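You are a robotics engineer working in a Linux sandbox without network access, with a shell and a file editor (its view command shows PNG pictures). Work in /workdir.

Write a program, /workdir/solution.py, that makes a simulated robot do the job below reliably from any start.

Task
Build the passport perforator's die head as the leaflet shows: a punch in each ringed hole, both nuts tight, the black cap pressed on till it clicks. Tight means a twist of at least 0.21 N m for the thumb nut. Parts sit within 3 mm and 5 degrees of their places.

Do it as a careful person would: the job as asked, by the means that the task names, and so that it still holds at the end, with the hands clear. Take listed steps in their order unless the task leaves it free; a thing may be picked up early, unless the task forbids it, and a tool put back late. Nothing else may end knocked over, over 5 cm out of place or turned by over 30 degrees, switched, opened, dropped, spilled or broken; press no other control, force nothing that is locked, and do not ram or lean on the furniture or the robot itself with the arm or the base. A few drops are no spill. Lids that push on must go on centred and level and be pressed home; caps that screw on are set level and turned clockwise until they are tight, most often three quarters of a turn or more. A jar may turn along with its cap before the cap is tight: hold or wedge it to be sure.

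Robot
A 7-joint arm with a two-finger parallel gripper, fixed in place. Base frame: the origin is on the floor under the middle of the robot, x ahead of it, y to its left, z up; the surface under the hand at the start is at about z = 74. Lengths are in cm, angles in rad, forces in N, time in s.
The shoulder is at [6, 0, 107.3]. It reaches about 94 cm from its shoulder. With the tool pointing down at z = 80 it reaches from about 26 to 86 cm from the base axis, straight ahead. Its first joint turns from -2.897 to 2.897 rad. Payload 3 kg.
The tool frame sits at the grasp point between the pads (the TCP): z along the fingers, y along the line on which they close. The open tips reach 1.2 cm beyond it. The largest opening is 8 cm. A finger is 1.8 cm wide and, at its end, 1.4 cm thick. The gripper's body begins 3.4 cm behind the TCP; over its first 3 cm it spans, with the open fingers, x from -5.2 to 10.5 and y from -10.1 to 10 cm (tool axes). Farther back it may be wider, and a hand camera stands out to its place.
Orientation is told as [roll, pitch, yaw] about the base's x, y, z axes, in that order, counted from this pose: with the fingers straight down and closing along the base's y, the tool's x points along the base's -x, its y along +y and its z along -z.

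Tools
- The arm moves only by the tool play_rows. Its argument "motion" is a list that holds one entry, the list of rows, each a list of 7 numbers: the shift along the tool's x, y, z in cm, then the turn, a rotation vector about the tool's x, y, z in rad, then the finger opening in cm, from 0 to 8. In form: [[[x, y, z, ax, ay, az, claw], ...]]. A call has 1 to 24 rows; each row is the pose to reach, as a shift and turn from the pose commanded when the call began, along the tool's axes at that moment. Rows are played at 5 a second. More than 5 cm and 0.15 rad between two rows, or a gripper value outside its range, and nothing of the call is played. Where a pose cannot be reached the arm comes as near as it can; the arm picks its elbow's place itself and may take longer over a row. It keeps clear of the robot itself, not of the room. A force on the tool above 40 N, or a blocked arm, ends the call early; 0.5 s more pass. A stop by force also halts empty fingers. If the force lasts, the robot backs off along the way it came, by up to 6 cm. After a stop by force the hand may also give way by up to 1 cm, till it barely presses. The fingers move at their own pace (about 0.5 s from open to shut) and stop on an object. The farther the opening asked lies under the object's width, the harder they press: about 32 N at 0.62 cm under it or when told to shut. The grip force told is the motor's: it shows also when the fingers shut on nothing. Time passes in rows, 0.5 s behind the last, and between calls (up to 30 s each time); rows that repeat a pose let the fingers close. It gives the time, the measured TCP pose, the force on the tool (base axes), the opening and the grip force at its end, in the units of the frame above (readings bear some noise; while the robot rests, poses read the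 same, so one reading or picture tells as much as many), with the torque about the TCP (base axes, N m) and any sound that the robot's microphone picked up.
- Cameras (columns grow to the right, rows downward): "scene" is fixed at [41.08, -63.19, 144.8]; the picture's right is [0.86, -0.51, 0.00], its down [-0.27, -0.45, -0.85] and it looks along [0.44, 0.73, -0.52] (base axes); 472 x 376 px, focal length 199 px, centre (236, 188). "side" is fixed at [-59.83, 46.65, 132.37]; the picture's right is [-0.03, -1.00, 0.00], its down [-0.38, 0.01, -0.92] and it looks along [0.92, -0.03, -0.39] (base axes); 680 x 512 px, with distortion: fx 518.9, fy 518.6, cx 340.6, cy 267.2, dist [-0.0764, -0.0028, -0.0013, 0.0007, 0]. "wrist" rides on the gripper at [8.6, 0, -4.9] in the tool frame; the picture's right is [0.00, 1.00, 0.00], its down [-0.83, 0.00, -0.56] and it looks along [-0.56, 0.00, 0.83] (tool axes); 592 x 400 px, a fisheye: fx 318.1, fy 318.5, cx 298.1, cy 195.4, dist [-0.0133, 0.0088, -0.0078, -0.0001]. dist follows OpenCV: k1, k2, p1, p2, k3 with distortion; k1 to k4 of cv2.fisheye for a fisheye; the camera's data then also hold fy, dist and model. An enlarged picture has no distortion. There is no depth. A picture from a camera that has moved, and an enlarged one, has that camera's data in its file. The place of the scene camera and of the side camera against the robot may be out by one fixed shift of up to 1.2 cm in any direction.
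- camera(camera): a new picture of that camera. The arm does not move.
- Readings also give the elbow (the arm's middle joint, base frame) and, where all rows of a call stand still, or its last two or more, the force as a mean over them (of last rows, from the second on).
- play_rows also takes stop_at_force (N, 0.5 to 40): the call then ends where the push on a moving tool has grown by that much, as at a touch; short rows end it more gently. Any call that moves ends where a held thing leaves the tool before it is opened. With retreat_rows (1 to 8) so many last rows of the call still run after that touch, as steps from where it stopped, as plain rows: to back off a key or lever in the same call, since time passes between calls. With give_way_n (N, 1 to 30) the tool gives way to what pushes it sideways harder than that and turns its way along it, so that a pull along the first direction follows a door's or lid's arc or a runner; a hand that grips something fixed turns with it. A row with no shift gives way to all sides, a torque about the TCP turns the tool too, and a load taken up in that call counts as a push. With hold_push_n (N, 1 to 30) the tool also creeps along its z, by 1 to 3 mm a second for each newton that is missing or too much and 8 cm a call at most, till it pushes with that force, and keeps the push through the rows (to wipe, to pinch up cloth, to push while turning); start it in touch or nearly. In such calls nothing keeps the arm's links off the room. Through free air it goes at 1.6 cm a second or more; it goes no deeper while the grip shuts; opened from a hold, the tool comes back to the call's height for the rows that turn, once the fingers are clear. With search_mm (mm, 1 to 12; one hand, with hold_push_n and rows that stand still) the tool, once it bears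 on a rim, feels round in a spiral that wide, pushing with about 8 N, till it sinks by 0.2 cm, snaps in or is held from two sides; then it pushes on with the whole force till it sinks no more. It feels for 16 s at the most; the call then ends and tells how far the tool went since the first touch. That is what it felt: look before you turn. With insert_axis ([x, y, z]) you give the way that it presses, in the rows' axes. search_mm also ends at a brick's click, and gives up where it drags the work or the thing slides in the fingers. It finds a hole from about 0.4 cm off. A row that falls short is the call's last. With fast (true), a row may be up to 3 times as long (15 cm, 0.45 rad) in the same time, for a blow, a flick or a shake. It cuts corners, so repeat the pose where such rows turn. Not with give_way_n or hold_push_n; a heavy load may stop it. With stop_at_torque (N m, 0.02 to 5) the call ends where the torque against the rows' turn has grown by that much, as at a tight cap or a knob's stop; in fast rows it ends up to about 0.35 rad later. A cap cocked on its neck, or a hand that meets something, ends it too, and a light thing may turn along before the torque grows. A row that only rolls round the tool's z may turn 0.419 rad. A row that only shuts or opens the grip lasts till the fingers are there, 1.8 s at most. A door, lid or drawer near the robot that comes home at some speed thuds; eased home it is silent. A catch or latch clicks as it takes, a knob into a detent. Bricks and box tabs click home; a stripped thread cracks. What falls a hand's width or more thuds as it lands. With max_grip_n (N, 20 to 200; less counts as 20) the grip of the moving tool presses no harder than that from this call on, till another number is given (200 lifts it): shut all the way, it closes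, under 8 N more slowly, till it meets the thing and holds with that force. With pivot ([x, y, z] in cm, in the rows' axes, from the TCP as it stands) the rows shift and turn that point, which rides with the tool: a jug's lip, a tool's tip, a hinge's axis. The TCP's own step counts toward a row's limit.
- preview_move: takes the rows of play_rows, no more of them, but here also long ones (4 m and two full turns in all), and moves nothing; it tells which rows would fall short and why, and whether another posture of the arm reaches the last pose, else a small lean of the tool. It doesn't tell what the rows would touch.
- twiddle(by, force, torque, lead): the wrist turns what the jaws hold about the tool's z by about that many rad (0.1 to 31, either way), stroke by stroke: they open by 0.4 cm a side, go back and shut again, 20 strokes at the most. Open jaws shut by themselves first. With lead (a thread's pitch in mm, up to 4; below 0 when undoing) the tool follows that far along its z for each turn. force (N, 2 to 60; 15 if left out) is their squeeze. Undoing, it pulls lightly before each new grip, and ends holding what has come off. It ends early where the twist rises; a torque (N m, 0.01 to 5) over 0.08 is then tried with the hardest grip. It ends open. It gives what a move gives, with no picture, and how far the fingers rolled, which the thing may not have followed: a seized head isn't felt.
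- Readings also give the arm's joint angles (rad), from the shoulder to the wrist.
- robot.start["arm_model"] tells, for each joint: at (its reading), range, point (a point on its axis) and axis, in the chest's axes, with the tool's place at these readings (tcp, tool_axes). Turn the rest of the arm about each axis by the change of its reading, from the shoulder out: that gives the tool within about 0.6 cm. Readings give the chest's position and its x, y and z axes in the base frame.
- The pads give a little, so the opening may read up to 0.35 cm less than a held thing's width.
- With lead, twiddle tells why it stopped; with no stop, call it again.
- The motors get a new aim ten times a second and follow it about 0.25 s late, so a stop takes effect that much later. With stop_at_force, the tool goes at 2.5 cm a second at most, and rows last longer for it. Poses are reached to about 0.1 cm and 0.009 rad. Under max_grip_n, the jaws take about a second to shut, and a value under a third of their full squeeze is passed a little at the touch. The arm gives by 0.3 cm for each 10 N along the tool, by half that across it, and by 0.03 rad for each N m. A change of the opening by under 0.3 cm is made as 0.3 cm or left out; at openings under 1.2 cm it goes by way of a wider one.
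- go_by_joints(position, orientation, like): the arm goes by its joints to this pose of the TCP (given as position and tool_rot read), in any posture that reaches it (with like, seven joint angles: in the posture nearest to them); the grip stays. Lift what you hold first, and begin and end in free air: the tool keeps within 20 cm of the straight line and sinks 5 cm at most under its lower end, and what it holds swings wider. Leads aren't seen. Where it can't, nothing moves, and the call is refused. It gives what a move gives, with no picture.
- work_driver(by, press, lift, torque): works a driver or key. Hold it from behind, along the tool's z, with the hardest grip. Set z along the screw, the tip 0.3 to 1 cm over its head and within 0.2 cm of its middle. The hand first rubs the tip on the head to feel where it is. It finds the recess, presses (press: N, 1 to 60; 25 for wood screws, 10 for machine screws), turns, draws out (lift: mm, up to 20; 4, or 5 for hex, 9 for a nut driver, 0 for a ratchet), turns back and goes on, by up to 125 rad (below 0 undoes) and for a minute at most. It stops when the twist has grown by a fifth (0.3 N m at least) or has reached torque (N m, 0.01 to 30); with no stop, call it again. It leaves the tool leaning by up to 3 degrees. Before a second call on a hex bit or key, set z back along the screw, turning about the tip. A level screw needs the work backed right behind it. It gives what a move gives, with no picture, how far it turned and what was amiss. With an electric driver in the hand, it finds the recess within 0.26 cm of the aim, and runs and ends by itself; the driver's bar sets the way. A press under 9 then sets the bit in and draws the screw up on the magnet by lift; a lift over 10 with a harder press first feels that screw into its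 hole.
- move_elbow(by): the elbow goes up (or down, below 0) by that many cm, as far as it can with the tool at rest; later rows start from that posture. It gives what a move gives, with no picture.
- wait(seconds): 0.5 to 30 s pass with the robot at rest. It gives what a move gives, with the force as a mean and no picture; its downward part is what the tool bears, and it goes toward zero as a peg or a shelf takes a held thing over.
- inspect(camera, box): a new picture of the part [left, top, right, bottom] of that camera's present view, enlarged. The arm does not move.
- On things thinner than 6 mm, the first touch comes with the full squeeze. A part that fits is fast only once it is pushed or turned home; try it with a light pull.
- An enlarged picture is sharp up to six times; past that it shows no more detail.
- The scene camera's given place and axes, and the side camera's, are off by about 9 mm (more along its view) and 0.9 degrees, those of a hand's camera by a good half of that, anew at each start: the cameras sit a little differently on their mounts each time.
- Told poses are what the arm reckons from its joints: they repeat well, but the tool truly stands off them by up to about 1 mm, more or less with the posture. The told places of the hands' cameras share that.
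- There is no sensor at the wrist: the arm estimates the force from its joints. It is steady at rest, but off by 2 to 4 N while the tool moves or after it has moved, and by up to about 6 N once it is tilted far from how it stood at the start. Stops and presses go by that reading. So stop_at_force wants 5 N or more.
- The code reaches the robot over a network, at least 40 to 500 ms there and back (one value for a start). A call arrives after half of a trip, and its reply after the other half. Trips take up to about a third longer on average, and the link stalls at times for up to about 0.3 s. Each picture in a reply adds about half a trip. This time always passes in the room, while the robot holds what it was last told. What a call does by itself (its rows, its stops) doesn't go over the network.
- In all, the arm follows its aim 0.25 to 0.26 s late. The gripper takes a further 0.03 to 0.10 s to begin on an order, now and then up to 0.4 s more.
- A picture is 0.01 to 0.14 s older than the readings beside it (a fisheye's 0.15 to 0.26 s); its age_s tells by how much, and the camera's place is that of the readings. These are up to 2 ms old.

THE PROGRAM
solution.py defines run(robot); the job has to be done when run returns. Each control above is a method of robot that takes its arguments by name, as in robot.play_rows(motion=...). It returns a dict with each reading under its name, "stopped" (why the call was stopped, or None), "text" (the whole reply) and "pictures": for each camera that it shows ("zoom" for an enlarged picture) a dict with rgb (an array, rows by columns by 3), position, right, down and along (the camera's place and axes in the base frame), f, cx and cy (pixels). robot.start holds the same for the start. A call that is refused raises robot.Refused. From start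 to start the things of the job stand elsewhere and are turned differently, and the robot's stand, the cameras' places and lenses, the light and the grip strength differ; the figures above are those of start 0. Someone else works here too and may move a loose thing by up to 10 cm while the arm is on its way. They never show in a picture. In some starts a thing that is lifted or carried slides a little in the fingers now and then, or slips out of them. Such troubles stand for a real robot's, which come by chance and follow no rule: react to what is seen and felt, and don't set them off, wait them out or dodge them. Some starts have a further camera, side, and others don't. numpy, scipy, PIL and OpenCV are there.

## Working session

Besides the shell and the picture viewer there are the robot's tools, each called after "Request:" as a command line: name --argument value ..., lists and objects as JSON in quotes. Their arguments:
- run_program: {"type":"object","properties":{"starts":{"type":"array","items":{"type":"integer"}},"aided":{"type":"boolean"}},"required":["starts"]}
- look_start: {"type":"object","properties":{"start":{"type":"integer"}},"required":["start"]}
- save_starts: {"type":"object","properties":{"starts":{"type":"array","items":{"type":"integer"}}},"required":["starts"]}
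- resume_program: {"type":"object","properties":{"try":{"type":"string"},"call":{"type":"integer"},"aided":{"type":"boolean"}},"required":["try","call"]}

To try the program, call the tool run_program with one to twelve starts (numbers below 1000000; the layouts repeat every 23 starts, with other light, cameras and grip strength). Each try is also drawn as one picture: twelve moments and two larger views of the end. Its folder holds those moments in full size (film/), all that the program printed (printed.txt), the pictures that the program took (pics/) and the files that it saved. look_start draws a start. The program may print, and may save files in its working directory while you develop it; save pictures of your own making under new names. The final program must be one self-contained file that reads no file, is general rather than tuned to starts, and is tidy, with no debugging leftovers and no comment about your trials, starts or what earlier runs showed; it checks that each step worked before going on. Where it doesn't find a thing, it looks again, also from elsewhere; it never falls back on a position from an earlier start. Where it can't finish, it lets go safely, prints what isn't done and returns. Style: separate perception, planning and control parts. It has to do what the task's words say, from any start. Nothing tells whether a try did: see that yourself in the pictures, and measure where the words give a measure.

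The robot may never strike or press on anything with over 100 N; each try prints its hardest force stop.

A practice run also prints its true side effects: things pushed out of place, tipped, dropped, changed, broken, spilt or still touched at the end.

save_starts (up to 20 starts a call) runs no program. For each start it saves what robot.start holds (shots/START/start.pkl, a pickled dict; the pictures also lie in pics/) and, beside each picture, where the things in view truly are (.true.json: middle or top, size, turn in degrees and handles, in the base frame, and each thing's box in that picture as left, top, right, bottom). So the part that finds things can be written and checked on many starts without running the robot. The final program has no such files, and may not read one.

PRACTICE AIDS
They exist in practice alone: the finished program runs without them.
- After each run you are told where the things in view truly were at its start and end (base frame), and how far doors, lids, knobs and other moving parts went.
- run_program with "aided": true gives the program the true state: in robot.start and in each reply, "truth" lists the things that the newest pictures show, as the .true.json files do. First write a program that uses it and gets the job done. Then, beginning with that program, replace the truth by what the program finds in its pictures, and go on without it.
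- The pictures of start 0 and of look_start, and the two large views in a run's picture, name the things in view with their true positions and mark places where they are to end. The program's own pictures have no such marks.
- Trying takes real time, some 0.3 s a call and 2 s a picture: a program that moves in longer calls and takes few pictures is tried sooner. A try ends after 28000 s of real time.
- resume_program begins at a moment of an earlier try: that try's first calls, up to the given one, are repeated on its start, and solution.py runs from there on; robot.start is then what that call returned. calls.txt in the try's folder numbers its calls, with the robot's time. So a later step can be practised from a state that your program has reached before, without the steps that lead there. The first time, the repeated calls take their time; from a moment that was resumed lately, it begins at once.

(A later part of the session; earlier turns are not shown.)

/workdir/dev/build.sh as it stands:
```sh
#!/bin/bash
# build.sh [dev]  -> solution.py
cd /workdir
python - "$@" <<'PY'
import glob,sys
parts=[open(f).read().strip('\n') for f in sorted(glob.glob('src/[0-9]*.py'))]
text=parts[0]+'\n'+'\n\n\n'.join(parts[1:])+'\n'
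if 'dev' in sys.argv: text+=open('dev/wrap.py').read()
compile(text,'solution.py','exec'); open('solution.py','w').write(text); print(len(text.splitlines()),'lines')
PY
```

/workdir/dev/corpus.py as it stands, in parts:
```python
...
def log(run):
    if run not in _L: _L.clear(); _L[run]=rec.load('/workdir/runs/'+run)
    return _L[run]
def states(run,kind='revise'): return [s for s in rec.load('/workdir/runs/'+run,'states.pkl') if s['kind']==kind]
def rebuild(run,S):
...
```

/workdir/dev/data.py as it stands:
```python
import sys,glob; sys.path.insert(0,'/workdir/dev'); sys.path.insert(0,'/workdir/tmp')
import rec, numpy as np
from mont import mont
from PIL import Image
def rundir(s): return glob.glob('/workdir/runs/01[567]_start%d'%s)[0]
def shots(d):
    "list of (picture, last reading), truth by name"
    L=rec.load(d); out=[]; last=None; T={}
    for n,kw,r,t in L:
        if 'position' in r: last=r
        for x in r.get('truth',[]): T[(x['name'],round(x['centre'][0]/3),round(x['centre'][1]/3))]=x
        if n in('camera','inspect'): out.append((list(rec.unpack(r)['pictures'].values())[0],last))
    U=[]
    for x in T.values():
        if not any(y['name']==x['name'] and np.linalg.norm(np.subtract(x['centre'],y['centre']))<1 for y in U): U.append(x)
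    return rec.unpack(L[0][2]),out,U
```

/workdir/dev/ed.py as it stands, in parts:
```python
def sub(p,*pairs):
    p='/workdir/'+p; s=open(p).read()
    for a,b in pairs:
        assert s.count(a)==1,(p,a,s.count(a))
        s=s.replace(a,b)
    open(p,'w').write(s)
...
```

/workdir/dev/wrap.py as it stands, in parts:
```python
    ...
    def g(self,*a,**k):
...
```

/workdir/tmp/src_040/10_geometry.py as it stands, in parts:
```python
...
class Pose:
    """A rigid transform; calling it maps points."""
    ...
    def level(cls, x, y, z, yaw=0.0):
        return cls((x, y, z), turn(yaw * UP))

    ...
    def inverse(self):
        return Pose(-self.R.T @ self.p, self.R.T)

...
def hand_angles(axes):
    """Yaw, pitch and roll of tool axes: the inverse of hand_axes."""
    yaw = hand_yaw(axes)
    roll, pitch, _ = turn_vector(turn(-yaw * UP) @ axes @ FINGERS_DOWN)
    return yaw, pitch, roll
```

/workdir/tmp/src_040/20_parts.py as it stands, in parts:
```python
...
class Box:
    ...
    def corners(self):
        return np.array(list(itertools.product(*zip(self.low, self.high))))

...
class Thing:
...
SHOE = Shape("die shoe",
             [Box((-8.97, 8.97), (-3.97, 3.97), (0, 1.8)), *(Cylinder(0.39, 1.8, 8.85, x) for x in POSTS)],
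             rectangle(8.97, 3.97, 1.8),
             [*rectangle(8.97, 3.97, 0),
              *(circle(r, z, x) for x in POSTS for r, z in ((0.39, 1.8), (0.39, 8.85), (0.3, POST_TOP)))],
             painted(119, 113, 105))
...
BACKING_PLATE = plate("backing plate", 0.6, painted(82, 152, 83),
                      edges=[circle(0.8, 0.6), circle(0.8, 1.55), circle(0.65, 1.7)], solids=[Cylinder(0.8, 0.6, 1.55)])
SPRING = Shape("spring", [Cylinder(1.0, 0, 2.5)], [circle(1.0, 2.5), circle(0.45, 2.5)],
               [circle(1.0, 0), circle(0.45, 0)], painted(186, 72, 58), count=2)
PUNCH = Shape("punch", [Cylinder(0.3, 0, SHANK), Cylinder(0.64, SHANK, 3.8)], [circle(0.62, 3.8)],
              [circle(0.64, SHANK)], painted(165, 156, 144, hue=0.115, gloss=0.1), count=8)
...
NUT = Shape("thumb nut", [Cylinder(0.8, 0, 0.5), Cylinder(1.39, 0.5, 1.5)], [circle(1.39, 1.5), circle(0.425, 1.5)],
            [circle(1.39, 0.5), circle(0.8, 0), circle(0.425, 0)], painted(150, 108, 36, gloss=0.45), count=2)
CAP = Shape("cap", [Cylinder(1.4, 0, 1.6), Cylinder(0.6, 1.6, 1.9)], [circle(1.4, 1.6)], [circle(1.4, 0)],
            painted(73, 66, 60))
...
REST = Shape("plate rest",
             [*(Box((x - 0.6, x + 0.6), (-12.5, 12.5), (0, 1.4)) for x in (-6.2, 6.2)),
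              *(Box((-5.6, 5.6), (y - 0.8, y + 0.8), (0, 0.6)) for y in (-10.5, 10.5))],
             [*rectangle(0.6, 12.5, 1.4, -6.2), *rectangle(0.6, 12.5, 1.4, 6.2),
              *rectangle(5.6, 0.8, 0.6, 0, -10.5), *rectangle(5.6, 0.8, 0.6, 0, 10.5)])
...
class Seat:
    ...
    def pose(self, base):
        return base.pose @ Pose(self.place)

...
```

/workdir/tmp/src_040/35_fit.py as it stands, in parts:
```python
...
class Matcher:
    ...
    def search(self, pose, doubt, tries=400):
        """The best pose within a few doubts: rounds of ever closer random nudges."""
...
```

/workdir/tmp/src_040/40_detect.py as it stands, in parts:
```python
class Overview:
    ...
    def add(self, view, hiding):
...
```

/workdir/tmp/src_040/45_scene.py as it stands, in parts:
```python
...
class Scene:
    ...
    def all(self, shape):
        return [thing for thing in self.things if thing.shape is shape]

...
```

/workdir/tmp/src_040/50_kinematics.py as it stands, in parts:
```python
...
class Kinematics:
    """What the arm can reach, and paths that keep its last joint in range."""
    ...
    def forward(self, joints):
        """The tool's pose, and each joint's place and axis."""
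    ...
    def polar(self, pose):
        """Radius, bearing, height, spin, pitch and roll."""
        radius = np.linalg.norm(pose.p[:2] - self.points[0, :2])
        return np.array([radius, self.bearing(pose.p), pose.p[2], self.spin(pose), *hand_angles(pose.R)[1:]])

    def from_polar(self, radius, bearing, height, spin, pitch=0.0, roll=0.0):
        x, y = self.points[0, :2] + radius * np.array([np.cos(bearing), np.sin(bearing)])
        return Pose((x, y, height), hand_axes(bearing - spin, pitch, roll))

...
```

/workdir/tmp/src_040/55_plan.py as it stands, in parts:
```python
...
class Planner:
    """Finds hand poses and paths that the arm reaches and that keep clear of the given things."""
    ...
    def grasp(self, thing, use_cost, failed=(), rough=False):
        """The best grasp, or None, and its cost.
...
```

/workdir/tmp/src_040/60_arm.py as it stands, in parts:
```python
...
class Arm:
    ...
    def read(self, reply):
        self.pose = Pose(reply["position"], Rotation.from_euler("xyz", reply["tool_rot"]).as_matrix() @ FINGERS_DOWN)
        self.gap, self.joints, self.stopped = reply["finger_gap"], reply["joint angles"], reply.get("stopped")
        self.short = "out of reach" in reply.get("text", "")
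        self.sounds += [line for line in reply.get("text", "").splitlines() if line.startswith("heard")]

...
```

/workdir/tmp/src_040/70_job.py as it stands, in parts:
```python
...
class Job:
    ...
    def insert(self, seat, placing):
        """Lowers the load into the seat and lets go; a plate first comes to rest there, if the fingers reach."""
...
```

```bash
cd /workdir && cat src/50_kinematics.py; cat tmp/p7.py; cat dev/wrap.py | head -170
```

```text
# =====================================================================================
# Planning
# =====================================================================================


class Kinematics:
    """What the arm can reach, and paths that keep its last joint in range."""

    ELBOW_BEND = 0.62
    JOINT_MARGIN = 0.12

    def __init__(self, start):
        model = start["arm_model"]
        chest = Pose(start["chest position"], np.array(start["chest axes"]).T)
        self.zero = np.array(model["at"])
        self.points = chest(model["point"])
        self.axes = unit(np.array(model["axis"]) @ chest.R.T)
        tool_axes = Rotation.from_matrix(np.array(model["tool_axes"]).T).as_matrix()
        self.tool = chest @ Pose(model["tcp"], tool_axes)
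        self.low, self.high = np.array(model["range"]).T + [[self.JOINT_MARGIN], [-self.JOINT_MARGIN]]
        self.low[3] = self.ELBOW_BEND
        self.mid_spin = (self.low[6] + self.high[6]) / 2

    def forward(self, joints):
        """The tool's pose, and each joint's place and axis."""
        R, shift = np.eye(3), np.zeros(3)
        points, axes = [], []
        for point, axis, angle in zip(self.points, self.axes, joints - self.zero):
            points.append(R @ point + shift)
            axes.append(R @ axis)
            R = R @ turn(axis * angle)
            shift = points[-1] - R @ point
        return Pose(shift, R) @ self.tool, np.array(points), np.array(axes)

    def solve(self, pose):
        """Joint angles that reach the pose with the elbow up, or None."""
        radius, bearing, _, spin = self.polar(pose)[:4]
        joints = np.clip([bearing, radius / 50 - 0.8, 0, 3.6 - radius / 32, 0, 1.1, spin], self.low, self.high)
        ease = np.array([1, 1, 0.1, 1, 1, 1, 1])
        for _ in range(40):
            tool, points, axes = self.forward(joints)
            error = np.r_[(pose.p - tool.p) / 30, cv2.Rodrigues(pose.R @ tool.R.T)[0].ravel()]
            if np.linalg.norm(error) < 1e-3:
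                return joints if abs(joints[2]) < 0.9 else None
            jacobian = np.vstack([np.cross(axes, tool.p - points).T / 30, axes.T])
            free = ease.copy()
            for _ in range(2):
                weighted = jacobian * free
                step = weighted.T @ np.linalg.solve(weighted @ jacobian.T + 1e-3 * np.eye(6), error)
                free[((joints <= self.low) & (step < 0)) | ((joints >= self.high) & (step > 0))] = 0
            if np.abs(step).max() < 2e-4:
                break
            joints = np.clip(joints + step * min(1, 0.4 / np.abs(step).max()), self.low, self.high)
        return None

    def bearing(self, point):
        return np.arctan2(point[1] - self.points[0, 1], point[0] - self.points[0, 0])

    def spin(self, pose):
        """About the last joint's angle."""
        return wrap(self.bearing(pose.p) - hand_yaw(pose.R), self.mid_spin)

    def polar(self, pose):
        """Radius, bearing, height, spin, pitch and roll."""
        radius = np.linalg.norm(pose.p[:2] - self.points[0, :2])
        return np.array([radius, self.bearing(pose.p), pose.p[2], self.spin(pose), *hand_angles(pose.R)[1:]])

    def from_polar(self, radius, bearing, height, spin, pitch=0.0, roll=0.0):
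        x, y = self.points[0, :2] + radius * np.array([np.cos(bearing), np.sin(bearing)])
        return Pose((x, y, height), hand_axes(bearing - spin, pitch, roll))

    def sweep(self, start, end):
        """Poses from start (left out) to end, swinging round the shoulder."""
        a, b = self.polar(start), self.polar(end)
        length = np.linalg.norm((b - a)[:3] * [1, max(a[0], b[0]), 1])
        angle = abs((b - a)[1] - (b - a)[3]) + np.linalg.norm((b - a)[4:])
        count = int(max(length / 4.0, angle / 0.135)) + 1
        return [self.from_polar(*(a + (b - a) * k / count)) for k in range(1, count + 1)]


def straight(start, end, step=2.5):
    """Poses from start (left out) to end on a line, at most a step apart."""
    count = int(max(start.distance(end) / step, start.angle(end) / 0.135)) + 1
    return [start.toward(end, k / count) for k in range(1, count + 1)]


"plans for the fallen parts after revise states: RUN:n (the state after call n)"
import sys; sys.path.insert(0,'/workdir/dev')
from corpus import *
for a in sys.argv[1:]:
    run,n=a.split(':'); S=next(s for s in rec.load('/workdir/runs/'+run,'states.pkl') if s['n']>=int(n) and s['kind']=='revise'); sc,V,T,m=rebuild(run,S); sc.revise(V,S['centre'],S['radius']); k=Kinematics(log(run)[0][2]); aim=Pose(*S['aim'])
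    for th in [t for t in sc.things if t not in sc.seated and t.shape.paint and t.pose.tilt>(.3 if t.shape.round else .1)]:
        t0=time.time(); P=Planner(k,sc.others(th),aim); spots=list(itertools.islice(P.free_spots(th.shape,sc.table,th.middle),0,40,8))
        g,c=P.grasp(th,lambda L:next((3*r for r,*_ in P.stowings(L,spots[:1])),np.inf),(),True); sh=sc.stack()[0].pose
        o=g and 'w%.1f rough%d c%.1f yaw%.2f p%.2f part in tool %s'%(g.width,g.rough,c,wrap(hand_yaw(g.tool.R)-sh.yaw),hand_angles(g.tool.R)[1],g.tool.inverse()(th.middle).round(1))
        if not g and not th.shape.round: w=P.dragging(th,sc.table); o=w and 'drag %s %s shift %s'%(sh.inverse()(w[0].p),np.round(hand_angles(w[0].R),2),sh.R.T@w[1])
        print(a,th.shape.name,sh.inverse()(th.middle).round(1),(sh.R.T@th.pose.R[:,2]).round(1),'->',o,'%.0fs'%(time.time()-t0),flush=True)

# ---------------- dev wrapper (not part of the final program) ----------------
import sys as _sys, time as _time, traceback as _tb, pickle as _pk, json as _js, os as _os
_sys.path.insert(0,'/workdir/dev')
import rec as _rec
np.set_printoptions(precision=2,suppress=True,linewidth=250)
cv2.setNumThreads(1)
_C=_js.load(open('/workdir/dev/cfg.json')); _C={**_C,**_C.get(_os.getcwd().split('start')[-1],{})}; _rng=np.random.default_rng(abs(hash(_os.getcwd()))%2**31)
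_T=open('trace.txt','w'); _S={'r':None,'t':0,'depth':0,'fits':open('fits.pkl','wb'),'states':open('states.pkl','wb'),'drop':None,'prints':0,'drops':0}
_N={'stack':'die shoe','punch':'die punch','spring':'urethane spring','cap':'strike cap','plate rest':'die plate rest'}
_SH={s.name:s for s in (SHOE,BLOCK,REST,LEAFLET,*PLATES,SPRING,NUT,CAP,PUNCH)}
def _f(x):
    if isinstance(x,Pose): return '%s/%s'%(x.p,np.array(hand_angles(x.R)) if x.R[2,2]<-.3 else turn_vector(x.R))
    if isinstance(x,Thing): return '%s@%s'%(x.shape.name,x.pose.p)+('T%.2f'%x.pose.tilt if x.pose.tilt>.05 else '')
    if isinstance(x,Seat): return '%s%s'%(x.shape.name,np.array(x.place))
    if isinstance(x,Placing): return 'drop %.2f %s'%(x.drop,_f(x.goal))
    if isinstance(x,Grasp): return 'w%.1f %s'%(x.width,_f(x.tool))
    if isinstance(x,float): return '%.2f'%x
    if isinstance(x,list): return '%dv'%len(x) if x and isinstance(x[0],View) else ''
    if callable(x): return '.'
    return str(x)[:60]
def _log(*a): print('%4d %6.1f'%(_S['r'].n,_S['r'].time),' '*_S['depth'],*a,file=_T,flush=True)
def _wrap(cls,name,pre=True,post=None):
    f=getattr(cls,name)
    def g(self,*a,**k):
        if pre: _log('>',name,*map(_f,a))
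        _S['depth']+=1
        try: r=f(self,*a,**k)
        except Mishap as e:
            if not getattr(e,'seen',0): e.seen=1; _log('MISHAP',*e.args)
            raise
        finally: _S['depth']-=1
        if post: post(self,r,*a,**k)
        return r
    setattr(cls,name,g)
def _truth(shape,pose):
    mid=pose(UP*(4.5 if shape.height>8 else shape.height/2))
    c=[mid-x['centre'] for x in (_S['r'].truth or []) if x['name']==_N.get(shape.name,shape.name)]
    return min(c,key=np.linalg.norm) if c else ''
_fit=Matcher.fit
def _fit2(self,pose,doubt):
    p,r=_fit(self,pose,doubt); f=_sys._getframe(1); caller=f.f_code.co_name
    if caller=='<listcomp>': caller=f.f_back.f_code.co_name
    if caller in('locate','still_there','track_stack','track_load'):
        _log({'still_there':'chk','track_load':'load'}.get(caller,'fit'),self.shape.name,'%.2f'%r,'d',p.p-pose.p,turn_vector(p.R@pose.R.T),'err',_truth(self.shape,p))
        _pk.dump(dict(n=_S['r'].n,caller=caller,shape=self.shape.name,views=[v.n for v in self.views],prior=(pose.p,pose.R),pose=(p.p,p.R),doubt=doubt,axes=self.axes,rating=r,others=[(t.shape.name,t.pose.p,t.pose.R) for t in self.others],mount=(self.views[0].mount.pose.p,self.views[0].mount.pose.R,self.views[0].mount.balance)),_S['fits']); _S['fits'].flush()
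    return p,r
Matcher.fit=_fit2
_vi=View.__init__
def _vi2(self,*a): _vi(self,*a); self.n=_S['r'].n
View.__init__=_vi2
def _tt(t): return (t.shape.name,t.pose.p,t.pose.R)
def _dump(kind,**k):
    j=_S['job']; sc=j.scene; m=j.eye.mount; L=j.arm.load
    _pk.dump(dict(k,kind=kind,n=_S['r'].n,things=[_tt(t) for t in sc.things],seated=[sc.things.index(t) for t in sc.seated],table=sc.table and dict(vars(sc.table)),mount=(m.pose.p,m.pose.R,m.balance),
        load=L and (_tt(L.thing),L.grip.p,L.grip.R,L.width),claw=j.arm.claw,aim=(j.arm.aim.p,j.arm.aim.R),middle=j.hand.middle_bearing,step=_S.get('step',0)),_S['states']); _S['states'].flush()
_rv=Scene.revise
def _rv2(self,views,centre,radius):
    _dump('revise',views=[v.n for v in views],centre=centre,radius=radius); old=list(self.things); _rv(self,views,centre,radius)
    _log('revised: gone',*[_f(t) for t in old if t not in self.things],'| new',*['%s err %s'%(_f(t),_truth(t.shape,t.pose)) for t in self.things if t not in old],'| missing',[s.name for s in self.missing()])
    for s in self.parts_missing(): _log('   truth',[(x['centre'],x['tilt']) for x in (_S['r'].truth or []) if x['name']==_N.get(s.name,s.name) and not any(np.linalg.norm(t.middle-x['centre'])<.6 for t in self.all(s))])
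Scene.revise=_rv2
def _scene(self,r,*a,**k): _log('scene',len(self.things),'missing',[s.name for s in self.missing()],*[_f(t) for t in self.things])
def _arm_drop(s,r,thing,*a,**k):
    if r and _rng.random()<_C.get('drop',{}).get(thing.shape.name,0) and _S['drops']<_C.get('most',99) and _S.get('last')!=_S['step']: _S['drop']=_rng.uniform(*_C.get('range',(0,1.2)))
_play=Arm.play
def _play2(self,path,claw=None,**k):
    if _S['drop'] is not None and self.load and _sys._getframe(1).f_code.co_name=='go':
        u,_S['drop']=_S['drop'],None; _S['drops']+=1; _S['last']=_S['step']; n=min(len(path)-1,int(u*len(path))); a=max(0,n-12)
        if a: _play(self,path[:a])
        P=(path+[path[-1]]*4)[a:n+3]; steps=[self.aim.inverse()@p for p in P]
        self.read(self.robot.play_rows(motion=[[np.r_[s.p,turn_vector(s.R),0 if i<n-a else self.load.width+1.2].tolist() for i,s in enumerate(steps)]])); self.aim=self.pose
        _log('DROP',self.load.thing.shape.name,'u %.2f'%u,_f(path[n])); self.read(self.robot.play_rows(motion=[[[0]*7]])); raise Mishap('dropped on purpose')
    return _play(self,path,claw,**k)
Arm.play=_play2
for _n in('fill','run_down','tighten','press_cap','confirm','insert','strokes','make_room'): _wrap(Job,_n)
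_wrap(Scene,'check_top',pre=False,post=lambda s,r,*a:r or _log('EMPTY SEAT'))
_wrap(Job,'sight',post=lambda s,r,*a:_log('=',_f(r),'grip',_f(s.arm.load.grip)))
_wrap(Job,'gauge',pre=False,post=lambda s,r,*a:_log('gauge %.2f'%r))
_wrap(Job,'fetch',pre=False); _wrap(Handler,'pick',post=_arm_drop)
for _n in('take','drag_free','set_aside','recover','look_round','release','search_table','follow_hint'): _wrap(Handler,_n)
_wrap(Handler,'go',pre=False,post=lambda s,r,*a:_log('went',_f(s.arm.pose),'e',s.arm.pose.p-a[0].p,'q',np.array(s.arm.joints)[[2,3,4,6]]))
_wrap(Scene,'survey',pre=False,post=_scene); _wrap(Scene,'find_stack')
_wrap(Arm,'feel',pre=False,post=lambda s,r,*a:_log('feel e',s.pose.p-a[0].p,(s.stopped or '')[:50]))
_wrap(Arm,'line_up',pre=False,post=lambda s,r,*a:_log('lined',s.pose.p-a[0].p,turn_vector(s.pose.R@a[0].R.T)*10))
_wrap(Arm,'swing',pre=False,post=lambda s,r,*a:_log('swung') if _S['r'].n>45 else 0)
_wrap(Scene,'move_stack',pre=False,post=lambda s,r,*a:_log('stack',a[0].shape.name,a[1].p,'%.3f'%a[1].yaw,'err',_truth(a[0].shape,a[1])))
_wrap(Arm,'wipe',post=lambda s,r,*a:_log('wiped',_f(s.pose),s.stopped)); _wrap(Arm,'wiggle'); _wrap(Arm,'set_fingers',pre=False,post=lambda s,r,*a:_log('fingers',a[0],s.gap))
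_wrap(Arm,'twiddle',pre=False,post=lambda s,r,*a,**k:_log('twiddle',s.stopped))
_rc=Handler.recover
def _rc2(self,place): _dump('recover',place=place); _S['drop']=None; return _rc(self,place)
Handler.recover=_rc2
_ps=Job.persist
def _steal(j):
    sc=j.scene; things,seated=list(sc.things),list(sc.seated); p=sc.top(); p=p[_rng.integers(len(p))]; keep=p.pose
    try:
        if j.hand.pick(p,lambda L:0):
            to=j.base(HOLDER).pose((_rng.uniform(-4,4),_rng.uniform(-1,1),0))-keep.p; _S['drop']=None
            j.arm.move(j.arm.aim.shifted((to[0],to[1],-1.6))); j.arm.load=None; j.arm.set_fingers(3.0); j.arm.move(j.arm.aim.raised(5)); _log('DROP stolen punch')
    except Mishap: j.arm.load=None; j.arm.set_fingers(3.0); j.arm.move(j.arm.aim.raised(5)); _log('DROP stolen punch slipped')
    p.pose=keep; sc.things,sc.seated,sc.held=things,seated,[]
def _plant(j,mode):
    global release_tilts
    h,A,sc=j.hand,j.arm,j.scene; keep=release_tilts; shape={'nut':NUT,'cap':CAP}.get(mode,PUNCH)
    try:
        if mode=='corridor':
            if not any(h.pick(p,lambda L:0) for p in sc.loose(PUNCH) if p.pose.tilt<.1): return
            Lf=sc.all(LEAFLET)[0]; F=Pose.level(*Lf.pose.p,Lf.pose.yaw); x=np.clip(F.inverse()(sc.stack()[0].pose.p)[0]+_rng.uniform(-12,12),-19,19); P=h.planner(); at=F((x,-_rng.uniform(2.5,4.5),0))
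            c=[Pose(at+z*UP,hand_axes(F.yaw+y,p)) for z in np.arange(4,14.) for p in(0,.2,-.2) for y in np.arange(4)*np.pi/2]
            t=next(t for t in c if P.descent_cost(t,2.5,6)<3 and P.room(t,2.5,A.load)>.4); h.go(t.raised(6)); A.descend(t); A.play([A.aim],2.6); A.load=None; sc.held=[]; A.move(t.raised(6)); _log('DROP corridor',F.inverse()(t.p)); h.recover(at)
        else:
            for tilt in RESTING_TILTS[shape]:
                p=max(sc.loose(shape),key=lambda t:t.pose.tilt); release_tilts=lambda s:[(tilt,0,tilt)]
                if h.pick(p,h.stowing_cost(p)): h.set_aside(); h.look_round(p.middle,10)
            _log('DROP planted',mode,[_f(p) for p in sc.loose(shape) if p.pose.tilt>1])
    except Mishap as m: release_tilts=keep; h.recover(m.place)
    release_tilts=keep
def _cycles(j,count):
    import re
    A=j.arm; res={}; keep=ROUND_GRIPS[BACKING_PLATE]; rel=j.hand.release; seat=SEATS[12]; mode=[None]
    def release(rise):
        if mode[0] and A.load.thing.shape is BACKING_PLATE and A.aim.p[2]>TABLE+7:
            if mode[0]=='rest': A.play([A.aim.raised(z) for z in (-.08,-.16,-.16)])
            w=A.load.width; A.play([A.aim],w+1); s=A.stopped; res.setdefault(mode[0]+('' if (w>3)==(mode[0]=='flat') else '?'),[]).append(int(re.search(r'at (\d+) N',s)[1]) if s else 0); _log('RELEASED',mode[0],s)
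        rel(rise)
    j.hand.release=release
    for k in range(count):
        kind=('flat','shank','rest')[k%3]; mode[0]=None; ROUND_GRIPS[BACKING_PLATE]=keep; P=j.base(BACKING_PLATE)
        try:
            if j.hand.pick(P,j.hand.stowing_cost(P)): j.hand.set_aside()
        except Mishap as m: j.hand.recover(m.place)
        if kind=='flat': ROUND_GRIPS.pop(BACKING_PLATE)
        mode[0]=kind
        try: _ps(j,partial(j.fill,seat))
        except Mishap: break
    for k,v in res.items(): print(k,v)
def _ps2(self,step):
    if _C.get('cycles') and _S.get('step',0)==14: _cycles(self,_C['cycles']); raise Mishap('dev stop')
    if _S.get('step',0)>=_C.get('stop',99): raise Mishap('dev stop')
    if _S.get('step',0) in _C.get('steal',()): _steal(self)
    if str(_S.get('step',0)) in _C.get('plant',{}): _plant(self,_C['plant'][str(_S.get('step',0))])
    _dump('step')
    try: _ps(self,step)
    except Mishap: raise
    except Exception: print(_tb.format_exc()[-900:]); raise
    _S['step']=_S.get('step',0)+1
Job.persist=_ps2
def _restore(j,st):
    sc=j.scene; T=lambda n,p,R:Thing(_SH[n],Pose(p,R)); sc.things=[T(*t) for t in st['things']]; sc.seated=[sc.things[i] for i in st['seated']]
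    sc.table=TableTop.__new__(TableTop); vars(sc.table).update(st['table']); m=j.eye.mount; m.pose=Pose(*st['mount'][:2]); m.balance=st['mount'][2]
    j.arm.claw=st['claw']; j.arm.aim=Pose(*st['aim']); j.hand.middle_bearing=st['middle']; _S['step']=st['step']; rest=j.steps()[st['step']:]; j.steps=lambda:rest
    if st['load']: t,p,R,w=st['load']; j.arm.load=Load(T(*t),Pose(p,R),w); sc.held=[j.arm.load.thing]
    if st['kind']=='recover': j.hand.recover(st['place'])
def run(robot):
    _S['r']=r=_rec.Rec(robot); t=_time.time(); c=_time.process_time()
    try:
        st=None
        if _C.get('resume'):
            d='/workdir/runs/'+_C['resume']; st=[s for s in _rec.load(d,'states.pkl') if s['n']==_C['call'] and s['kind']!='revise'][0]
            r.start={**_pk.load(open(d+'/log.pkl','rb'))[2],**{k:v for k,v in r.start.items() if k!='arm_model'}}
        _S['job']=j=Job(r)
        if st: _restore(j,st)
        j.run()
    except Exception: print(_tb.format_exc()[-900:])
    print('calls %d sim %.0f real %.0f cpu %.0f drops %d'%(r.n,r.time,_time.time()-t,_time.process_time()-c,_S['drops']),'MB',__import__('resource').getrusage(0).ru_maxrss//1024)
```

```bash
cd /workdir && cat > tmp/m1.py <<'E'
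import glob,re,numpy as np
seen=set()
for f in sorted(glob.glob('runs/0[2-9]*/trace.txt')):
    L=open(f).read().splitlines(); st=int(f.split('start')[1].split('/')[0])
    last=None; dirty=False
    for i,l in enumerate(L):
        m=re.search(r'> pick (.*?)@\[(.*?)\]',l)
        if m: last=(m[1],np.array(m[2].split(),float))
        if re.search(r"MISHAP the (.*) isn't in its place|didn't shut",l) and last:
            for k in L[i:i+40]:
                m=re.search(r'\| new %s@\[(.*?)\]'%last[0],k)
                if m:
                    p=np.array(m[1].split(),float); d=np.linalg.norm((p-last[1])[:2])
                    key=(st,last[0],int(p[0]/2),int(p[1]/2))
                    if 2.5<d<11 and key not in seen:
                        seen.add(key); r=lambda q:np.hypot(q[0]-6,q[1])
                        print(f.split('/')[1],last[0],'d %.1f r %.0f -> %.0f'%(d,r(last[1]),r(p)))
                    break
E
python tmp/m1.py | awk '{printf "%s; ", $0} END{print ""}' | fold -w 220
```

```text
030_start34 cap d 7.1 r 87 -> 80; 036_start50 spring d 7.5 r 68 -> 69; 040_start1 cap d 9.6 r 66 -> 72; 040_start100 die plate d 5.3 r 44 -> 40; 040_start101 die plate d 7.0 r 84 -> 87; 040_start103 cap d 4.3 r 87 -> 91;
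 041_start63 spring d 10.0 r 48 -> 39; 041_start68 spring d 7.3 r 71 -> 74; 041_start69 backing plate d 6.7 r 84 -> 90; 
```

```bash
cd /workdir && export OMP_NUM_THREADS=1 OPENBLAS_NUM_THREADS=1 && dev/build.sh >/dev/null && cat dev/lib.py | head -30; cat dev/corpus.py | head -30; cat > tmp/r1.py <<'E'
import sys; sys.path.insert(0,'/workdir/dev')
from corpus import *
run='041_start69'; k=Kinematics(log(run)[0][2])
np.set_printoptions(precision=2,suppress=True)
print(k.points, k.low, k.high); print(k.tool.inverse()(k.points[4:]))
for q4 in (.467,.52,.62): 
    q=k.zero.copy(); q[3]=q4; P=k.forward(q)[1]; print(q4,np.linalg.norm(P[5]-P[1]))
far=[Thing(SHOE,Pose.level(40,-60,74))]; P=Planner(k,far,k.from_polar(60,1,95,0))
for sh in (CAP,NUT,SPRING,PUNCH):
    for r in np.arange(88,92,.5):
        th=Thing(sh,Pose(k.from_polar(r,1,74,0).p)); t=time.time(); g,c=P.grasp(th,lambda L:0,(),True)
        if not g: break
        print(sh.name,r,g.rough,np.round(hand_angles(g.tool.R),2),g.tool.inverse()(th.middle),'%.1fs'%(time.time()-t))
E
python tmp/r1.py
```

```text
"dev: the program's modules plus helpers"
import sys,glob,time,pickle; sys.path.insert(0,'/workdir/dev')
from data import *
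for _f in sorted(glob.glob('/workdir/src/[1-9]*.py')): exec(compile(open(_f).read(),_f,'exec'))
np.set_printoptions(precision=3,suppress=True,linewidth=200)
def toolpose(r): return Pose(r['position'],Rotation.from_euler('xyz',r['tool_rot']).as_matrix()@FINGERS_DOWN)
def survey(s,cal=True):
    st,S,T=shots(rundir(s)); m=Mount(toolpose(st),st['pictures']['wrist']); V=[View(p,toolpose(r),r['finger_gap'],m) for p,r in S]; spots=None
    if cal:
        f='/workdir/tmp/cal%d.pkl'%s
        try: p,R,spots=pickle.load(open(f,'rb')); m.pose=Pose(p,R)
        except FileNotFoundError: spots=calibrate(m,V[:24]); pickle.dump((m.pose.p,m.pose.R,spots),open(f,'wb'))
    return st,V,T,m,spots
NAME={'die shoe':SHOE,'die plate':DIE_PLATE,'punch holder':HOLDER,'backing plate':BACKING_PLATE,'die punch':PUNCH,'urethane spring':SPRING,'thumb nut':NUT,'strike cap':CAP,'punch block':BLOCK,'die plate rest':REST}
def err(t,T):
    mid=t.pose(UP*(4.5 if t.shape is SHOE else t.shape.height/2)); c=[mid-x['centre'] for x in T if NAME.get(x['name']) is t.shape]
    return min(c,key=np.linalg.norm) if c else None
def dump_things(L): return [(t.shape.name,t.pose.p,t.pose.R) for t in L]
def load_things(L):
    S={s.name:s for s in list(NAME.values())+[LEAFLET]}; return [Thing(S[n],Pose(p,R)) for n,p,R in L]
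def scene(s):
    st,V,T,m,spots=survey(s); L,p,R,b=pickle.load(open('/workdir/tmp/scene%d.pkl'%s,'rb')); m.pose=Pose(p,R); m.balance=b
    return st,V,T,m,load_things(L)
def draw(view,things,scale=2,box=None,col=(255,0,255)):
    im=cv2.resize(view.rgb,None,fx=scale,fy=scale,interpolation=cv2.INTER_CUBIC)
    for t in things:
        S=Sighting(view,t.shape,t.pose,[o for o in things if o is not t])
        for u in (S.pixels+.5)*scale-.5: cv2.circle(im,(int(u[0]*16),int(u[1]*16)),12,col,-1,cv2.LINE_AA,4)
    if box is not None:
        c,h=box; u=((view.pixels(np.array(c,float))+.5)*scale).astype(int); h=int(h*scale); im=cv2.copyMakeBorder(im,h,h,h,h,cv2.BORDER_CONSTANT)[max(0,u[1]):u[1]+2*h,max(0,u[0]):u[0]+2*h]
"revise states of earlier tries as offline cases"
from lib import *
_L={}
def log(run):
    if run not in _L: _L.clear(); _L[run]=rec.load('/workdir/runs/'+run)
    return _L[run]
def states(run,kind='revise'): return [s for s in rec.load('/workdir/runs/'+run,'states.pkl') if s['kind']==kind]
def rebuild(run,S):
    L=log(run); m=Mount(toolpose(L[0][2]),rec.unpack(L[1][2])['pictures']['wrist']); m.pose=Pose(*S['mount'][:2]); m.balance=S['mount'][2]
    sc=Scene(); sc.things=load_things(S['things']); sc.seated=[sc.things[i] for i in S['seated']]; sc.table=TableTop.__new__(TableTop); vars(sc.table).update(S['table'])
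    if 'cloud' not in S['table']:
        g=np.stack(np.meshgrid(*[np.arange(a,b,.4) for a,b in zip(sc.table.low,sc.table.high)]),-1).reshape(-1,2); g=g[(g@sc.table.outline[:,:2].T+sc.table.outline[:,2]).max(1)<0]; g=np.vstack([g[ConvexHull(g).vertices],g[::11]]); sc.table.cloud=np.c_[g,np.full(len(g),TABLE)]
    load=None
    if S['load']: t,p,R,w=S['load']; load=Load(load_things([t])[0],Pose(p,R),w); sc.held=[load.thing]
    V=[]; T=[]
    for c in S.get('views',[]):
        last=[r for n,kw,r,t in L[:c] if 'position' in r][-1]; V.append(View(list(rec.unpack(L[c][2])['pictures'].values())[0],toolpose(last),last['finger_gap'],m,load))
        for x in L[c][2].get('truth') or []:
            if not any(y['name']==x['name'] and np.linalg.norm(np.subtract(y['centre'],x['centre']))<.3 for y in T): T.append(x)
    return sc,V,T,m
def unknown(sc,T):
    "true things that the scene doesn't have"
    return [x for x in T if x['name'] in NAME and NAME[x['name']] is not SHOE and not any(np.linalg.norm(t.middle-x['centre'])<.6 for t in sc.all(NAME[x['name']]))]
[[  5.99   0.01 107.29]
 [  5.99   0.01 107.29]
 [ -0.64  -4.67 137.83]
 [  5.84  -0.02 139.95]
 [ 34.2   20.25 121.85]
 [ 34.2   20.25 121.85]
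 [ 41.36  25.37 111.16]] [-2.74 -1.61 -2.74  0.62 -2.74 -0.46 -3.53] [2.74 1.61 2.74 2.92 2.74 3.   1.96]
[[  7.16  -5.12 -20.7 ]
 [  7.16  -5.12 -20.7 ]
 [  0.     0.   -10.  ]]
0.467 71.93850078822074
0.52 71.91342785641531
0.62 71.72980245055508
cap 88.0 False [-2.09  0.65  0.  ] [-0.06 -0.    0.88] 4.1s
cap 88.5 False [-2.09  0.65  0.  ] [-0.06 -0.    0.88] 4.9s
cap 89.0 False [-2.09  0.79 -0.  ] [-0.07  0.    0.87] 6.3s
cap 89.5 False [-2.09  0.79 -0.  ] [-0.07  0.    1.12] 7.8s
thumb nut 88.0 False [-2.09  0.65  0.  ] [-0.18 -0.    1.04] 4.8s
thumb nut 88.5 False [-2.09  0.65  0.  ] [-0.18 -0.    1.04] 5.7s
thumb nut 89.0 False [-2.09  0.79 -0.  ] [-0.21  0.    1.01] 6.6s
thumb nut 89.5 False [-2.09  0.79 -0.  ] [-0.21  0.    1.26] 7.6s
spring 88.0 False [-2.09  0.65  0.  ] [-0.4  -0.    0.92] 4.7s
spring 88.5 False [-2.09  0.65  0.  ] [-0.4   0.    0.92] 6.2s
spring 89.0 False [-2.09  0.79 -0.  ] [-0.46  0.    0.86] 8.0s
spring 89.5 False [-2.09  0.79 -0.  ] [-0.46  0.    1.26] 11.1s
punch 88.0 False [-2.09  0.65  0.  ] [-0.85 -0.    1.51] 3.2s
punch 88.5 False [-2.09  0.65  0.  ] [-0.85  0.    1.51] 3.5s
punch 89.0 False [-2.09  0.79 -0.  ] [-0.99  0.    1.39] 4.2s
punch 89.5 False [-2.09  0.79 -0.  ] [-0.99  0.    1.39] 5.0s
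punch 90.0 False [-2.09  0.79 -0.  ] [-0.99  0.    1.79] 6.2s
```

```bash
cd /workdir && cat dev/ed.py && cat > tmp/e1.py <<'E'
import sys; sys.path.insert(0,'/workdir/dev')
from ed import *
sub('src/50_kinematics.py','''        self.mid_spin = (self.low[6] + self.high[6]) / 2
''','''        self.mid_spin = (self.low[6] + self.high[6]) / 2
        self.wrist = self.tool.inverse()(self.points[5])
        self.span = np.linalg.norm(self.forward(self.low)[1][5] - self.points[1])
''')
sub('src/50_kinematics.py','''        radius, bearing, _, spin = self.polar(pose)[:4]
        joints = np.clip(''','''        x, y, z = pose.inverse()(self.points[1])
        if np.hypot(np.hypot(x, y) - np.hypot(*self.wrist[:2]), z - self.wrist[2]) > self.span + 0.05:
            return None
        radius, bearing, _, spin = self.polar(pose)[:4]
        joints = np.clip(''')
E
python tmp/e1.py; export OMP_NUM_THREADS=1 OPENBLAS_NUM_THREADS=1; python tmp/r1.py | tail -17 | awk 'NR%4==1'; cat > tmp/r2.py <<'E'
import sys; sys.path.insert(0,'/workdir/dev')
from corpus import *
run='041_start69'; S=[s for s in states(run) if s['n']>285][0]; sc,V,T,m=rebuild(run,S); k=Kinematics(log(run)[0][2])
p=sc.all(BACKING_PLATE)[0]; R=sc.all(REST)[0]; F=Pose.level(6,0,74,k.bearing(p.middle))
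print(F.inverse()(p.pose(p.shape.bounds.corners()[::2])).round(1)); print(F.inverse()(R.pose(R.shape.bounds.corners()[::2])).round(1))
E
python tmp/r2.py
```

```text
def sub(p,*pairs):
    p='/workdir/'+p; s=open(p).read()
    for a,b in pairs:
        assert s.count(a)==1,(p,a,s.count(a))
        s=s.replace(a,b)
    open(p,'w').write(s)
def between(p,a,b,new):
    "replaces from the start of a up to (not including) b; b=None: to the end"
    p='/workdir/'+p; s=open(p).read(); assert s.count(a)==1,(p,a,s.count(a)); i=s.index(a); j=len(s) if b is None else s.index(b,i+1)
    open(p,'w').write(s[:i]+new+s[j:])
cap 88.0 False [-2.09  0.65  0.  ] [-0.06 -0.    0.88] 4.6s
thumb nut 88.0 False [-2.09  0.65  0.  ] [-0.18 -0.    1.04] 4.8s
spring 88.0 False [-2.09  0.65  0.  ] [-0.4  -0.    0.92] 4.8s
punch 88.0 False [-2.09  0.65  0.  ] [-0.85 -0.    1.51] 3.0s
punch 90.0 False [-2.09  0.79 -0.  ] [-0.99  0.    1.79] 6.3s
[[93.5 -7.9 -0.1]
 [87.9 -8.6  0.1]
 [91.5  8.6 -0.1]
 [85.9  7.9  0. ]]
[[ 77.4 -18.    0. ]
 [ 56.7  -4.    0. ]
 [ 85.   -6.8   0. ]
 [ 64.3   7.3   0. ]]Traceback (most recent call last):
  File "/workdir/tmp/e1.py", line 3, in <module>
    sub('src/50_kinematics.py','''        self.mid_spin = (self.low[6] + self.high[6]) / 2
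    ~~~^^^^^^^^^^^^^^^^^^^^^^^^^^^^^^^^^^^^^^^^^^^^^^^^^^^^^^^^^^^^^^^^^^^^^^^^^^^^^^^^^^^
    ''','''        self.mid_spin = (self.low[6] + self.high[6]) / 2
    ^^^^^^^^^^^^^^^^^^^^^^^^^^^^^^^^^^^^^^^^^^^^^^^^^^^^^^^^^^^^^^^
            self.wrist = self.tool.inverse()(self.points[5])
            ^^^^^^^^^^^^^^^^^^^^^^^^^^^^^^^^^^^^^^^^^^^^^^^^
            self.span = np.linalg.norm(self.forward(self.low)[1][5] - self.points[1])
            ^^^^^^^^^^^^^^^^^^^^^^^^^^^^^^^^^^^^^^^^^^^^^^^^^^^^^^^^^^^^^^^^^^^^^^^^^
    ''')
    ^^^^
  File "/workdir/dev/ed.py", line 3, in sub
    for a,b in pairs:
        ^^^
ValueError: too many values to unpack (expected 2)
```

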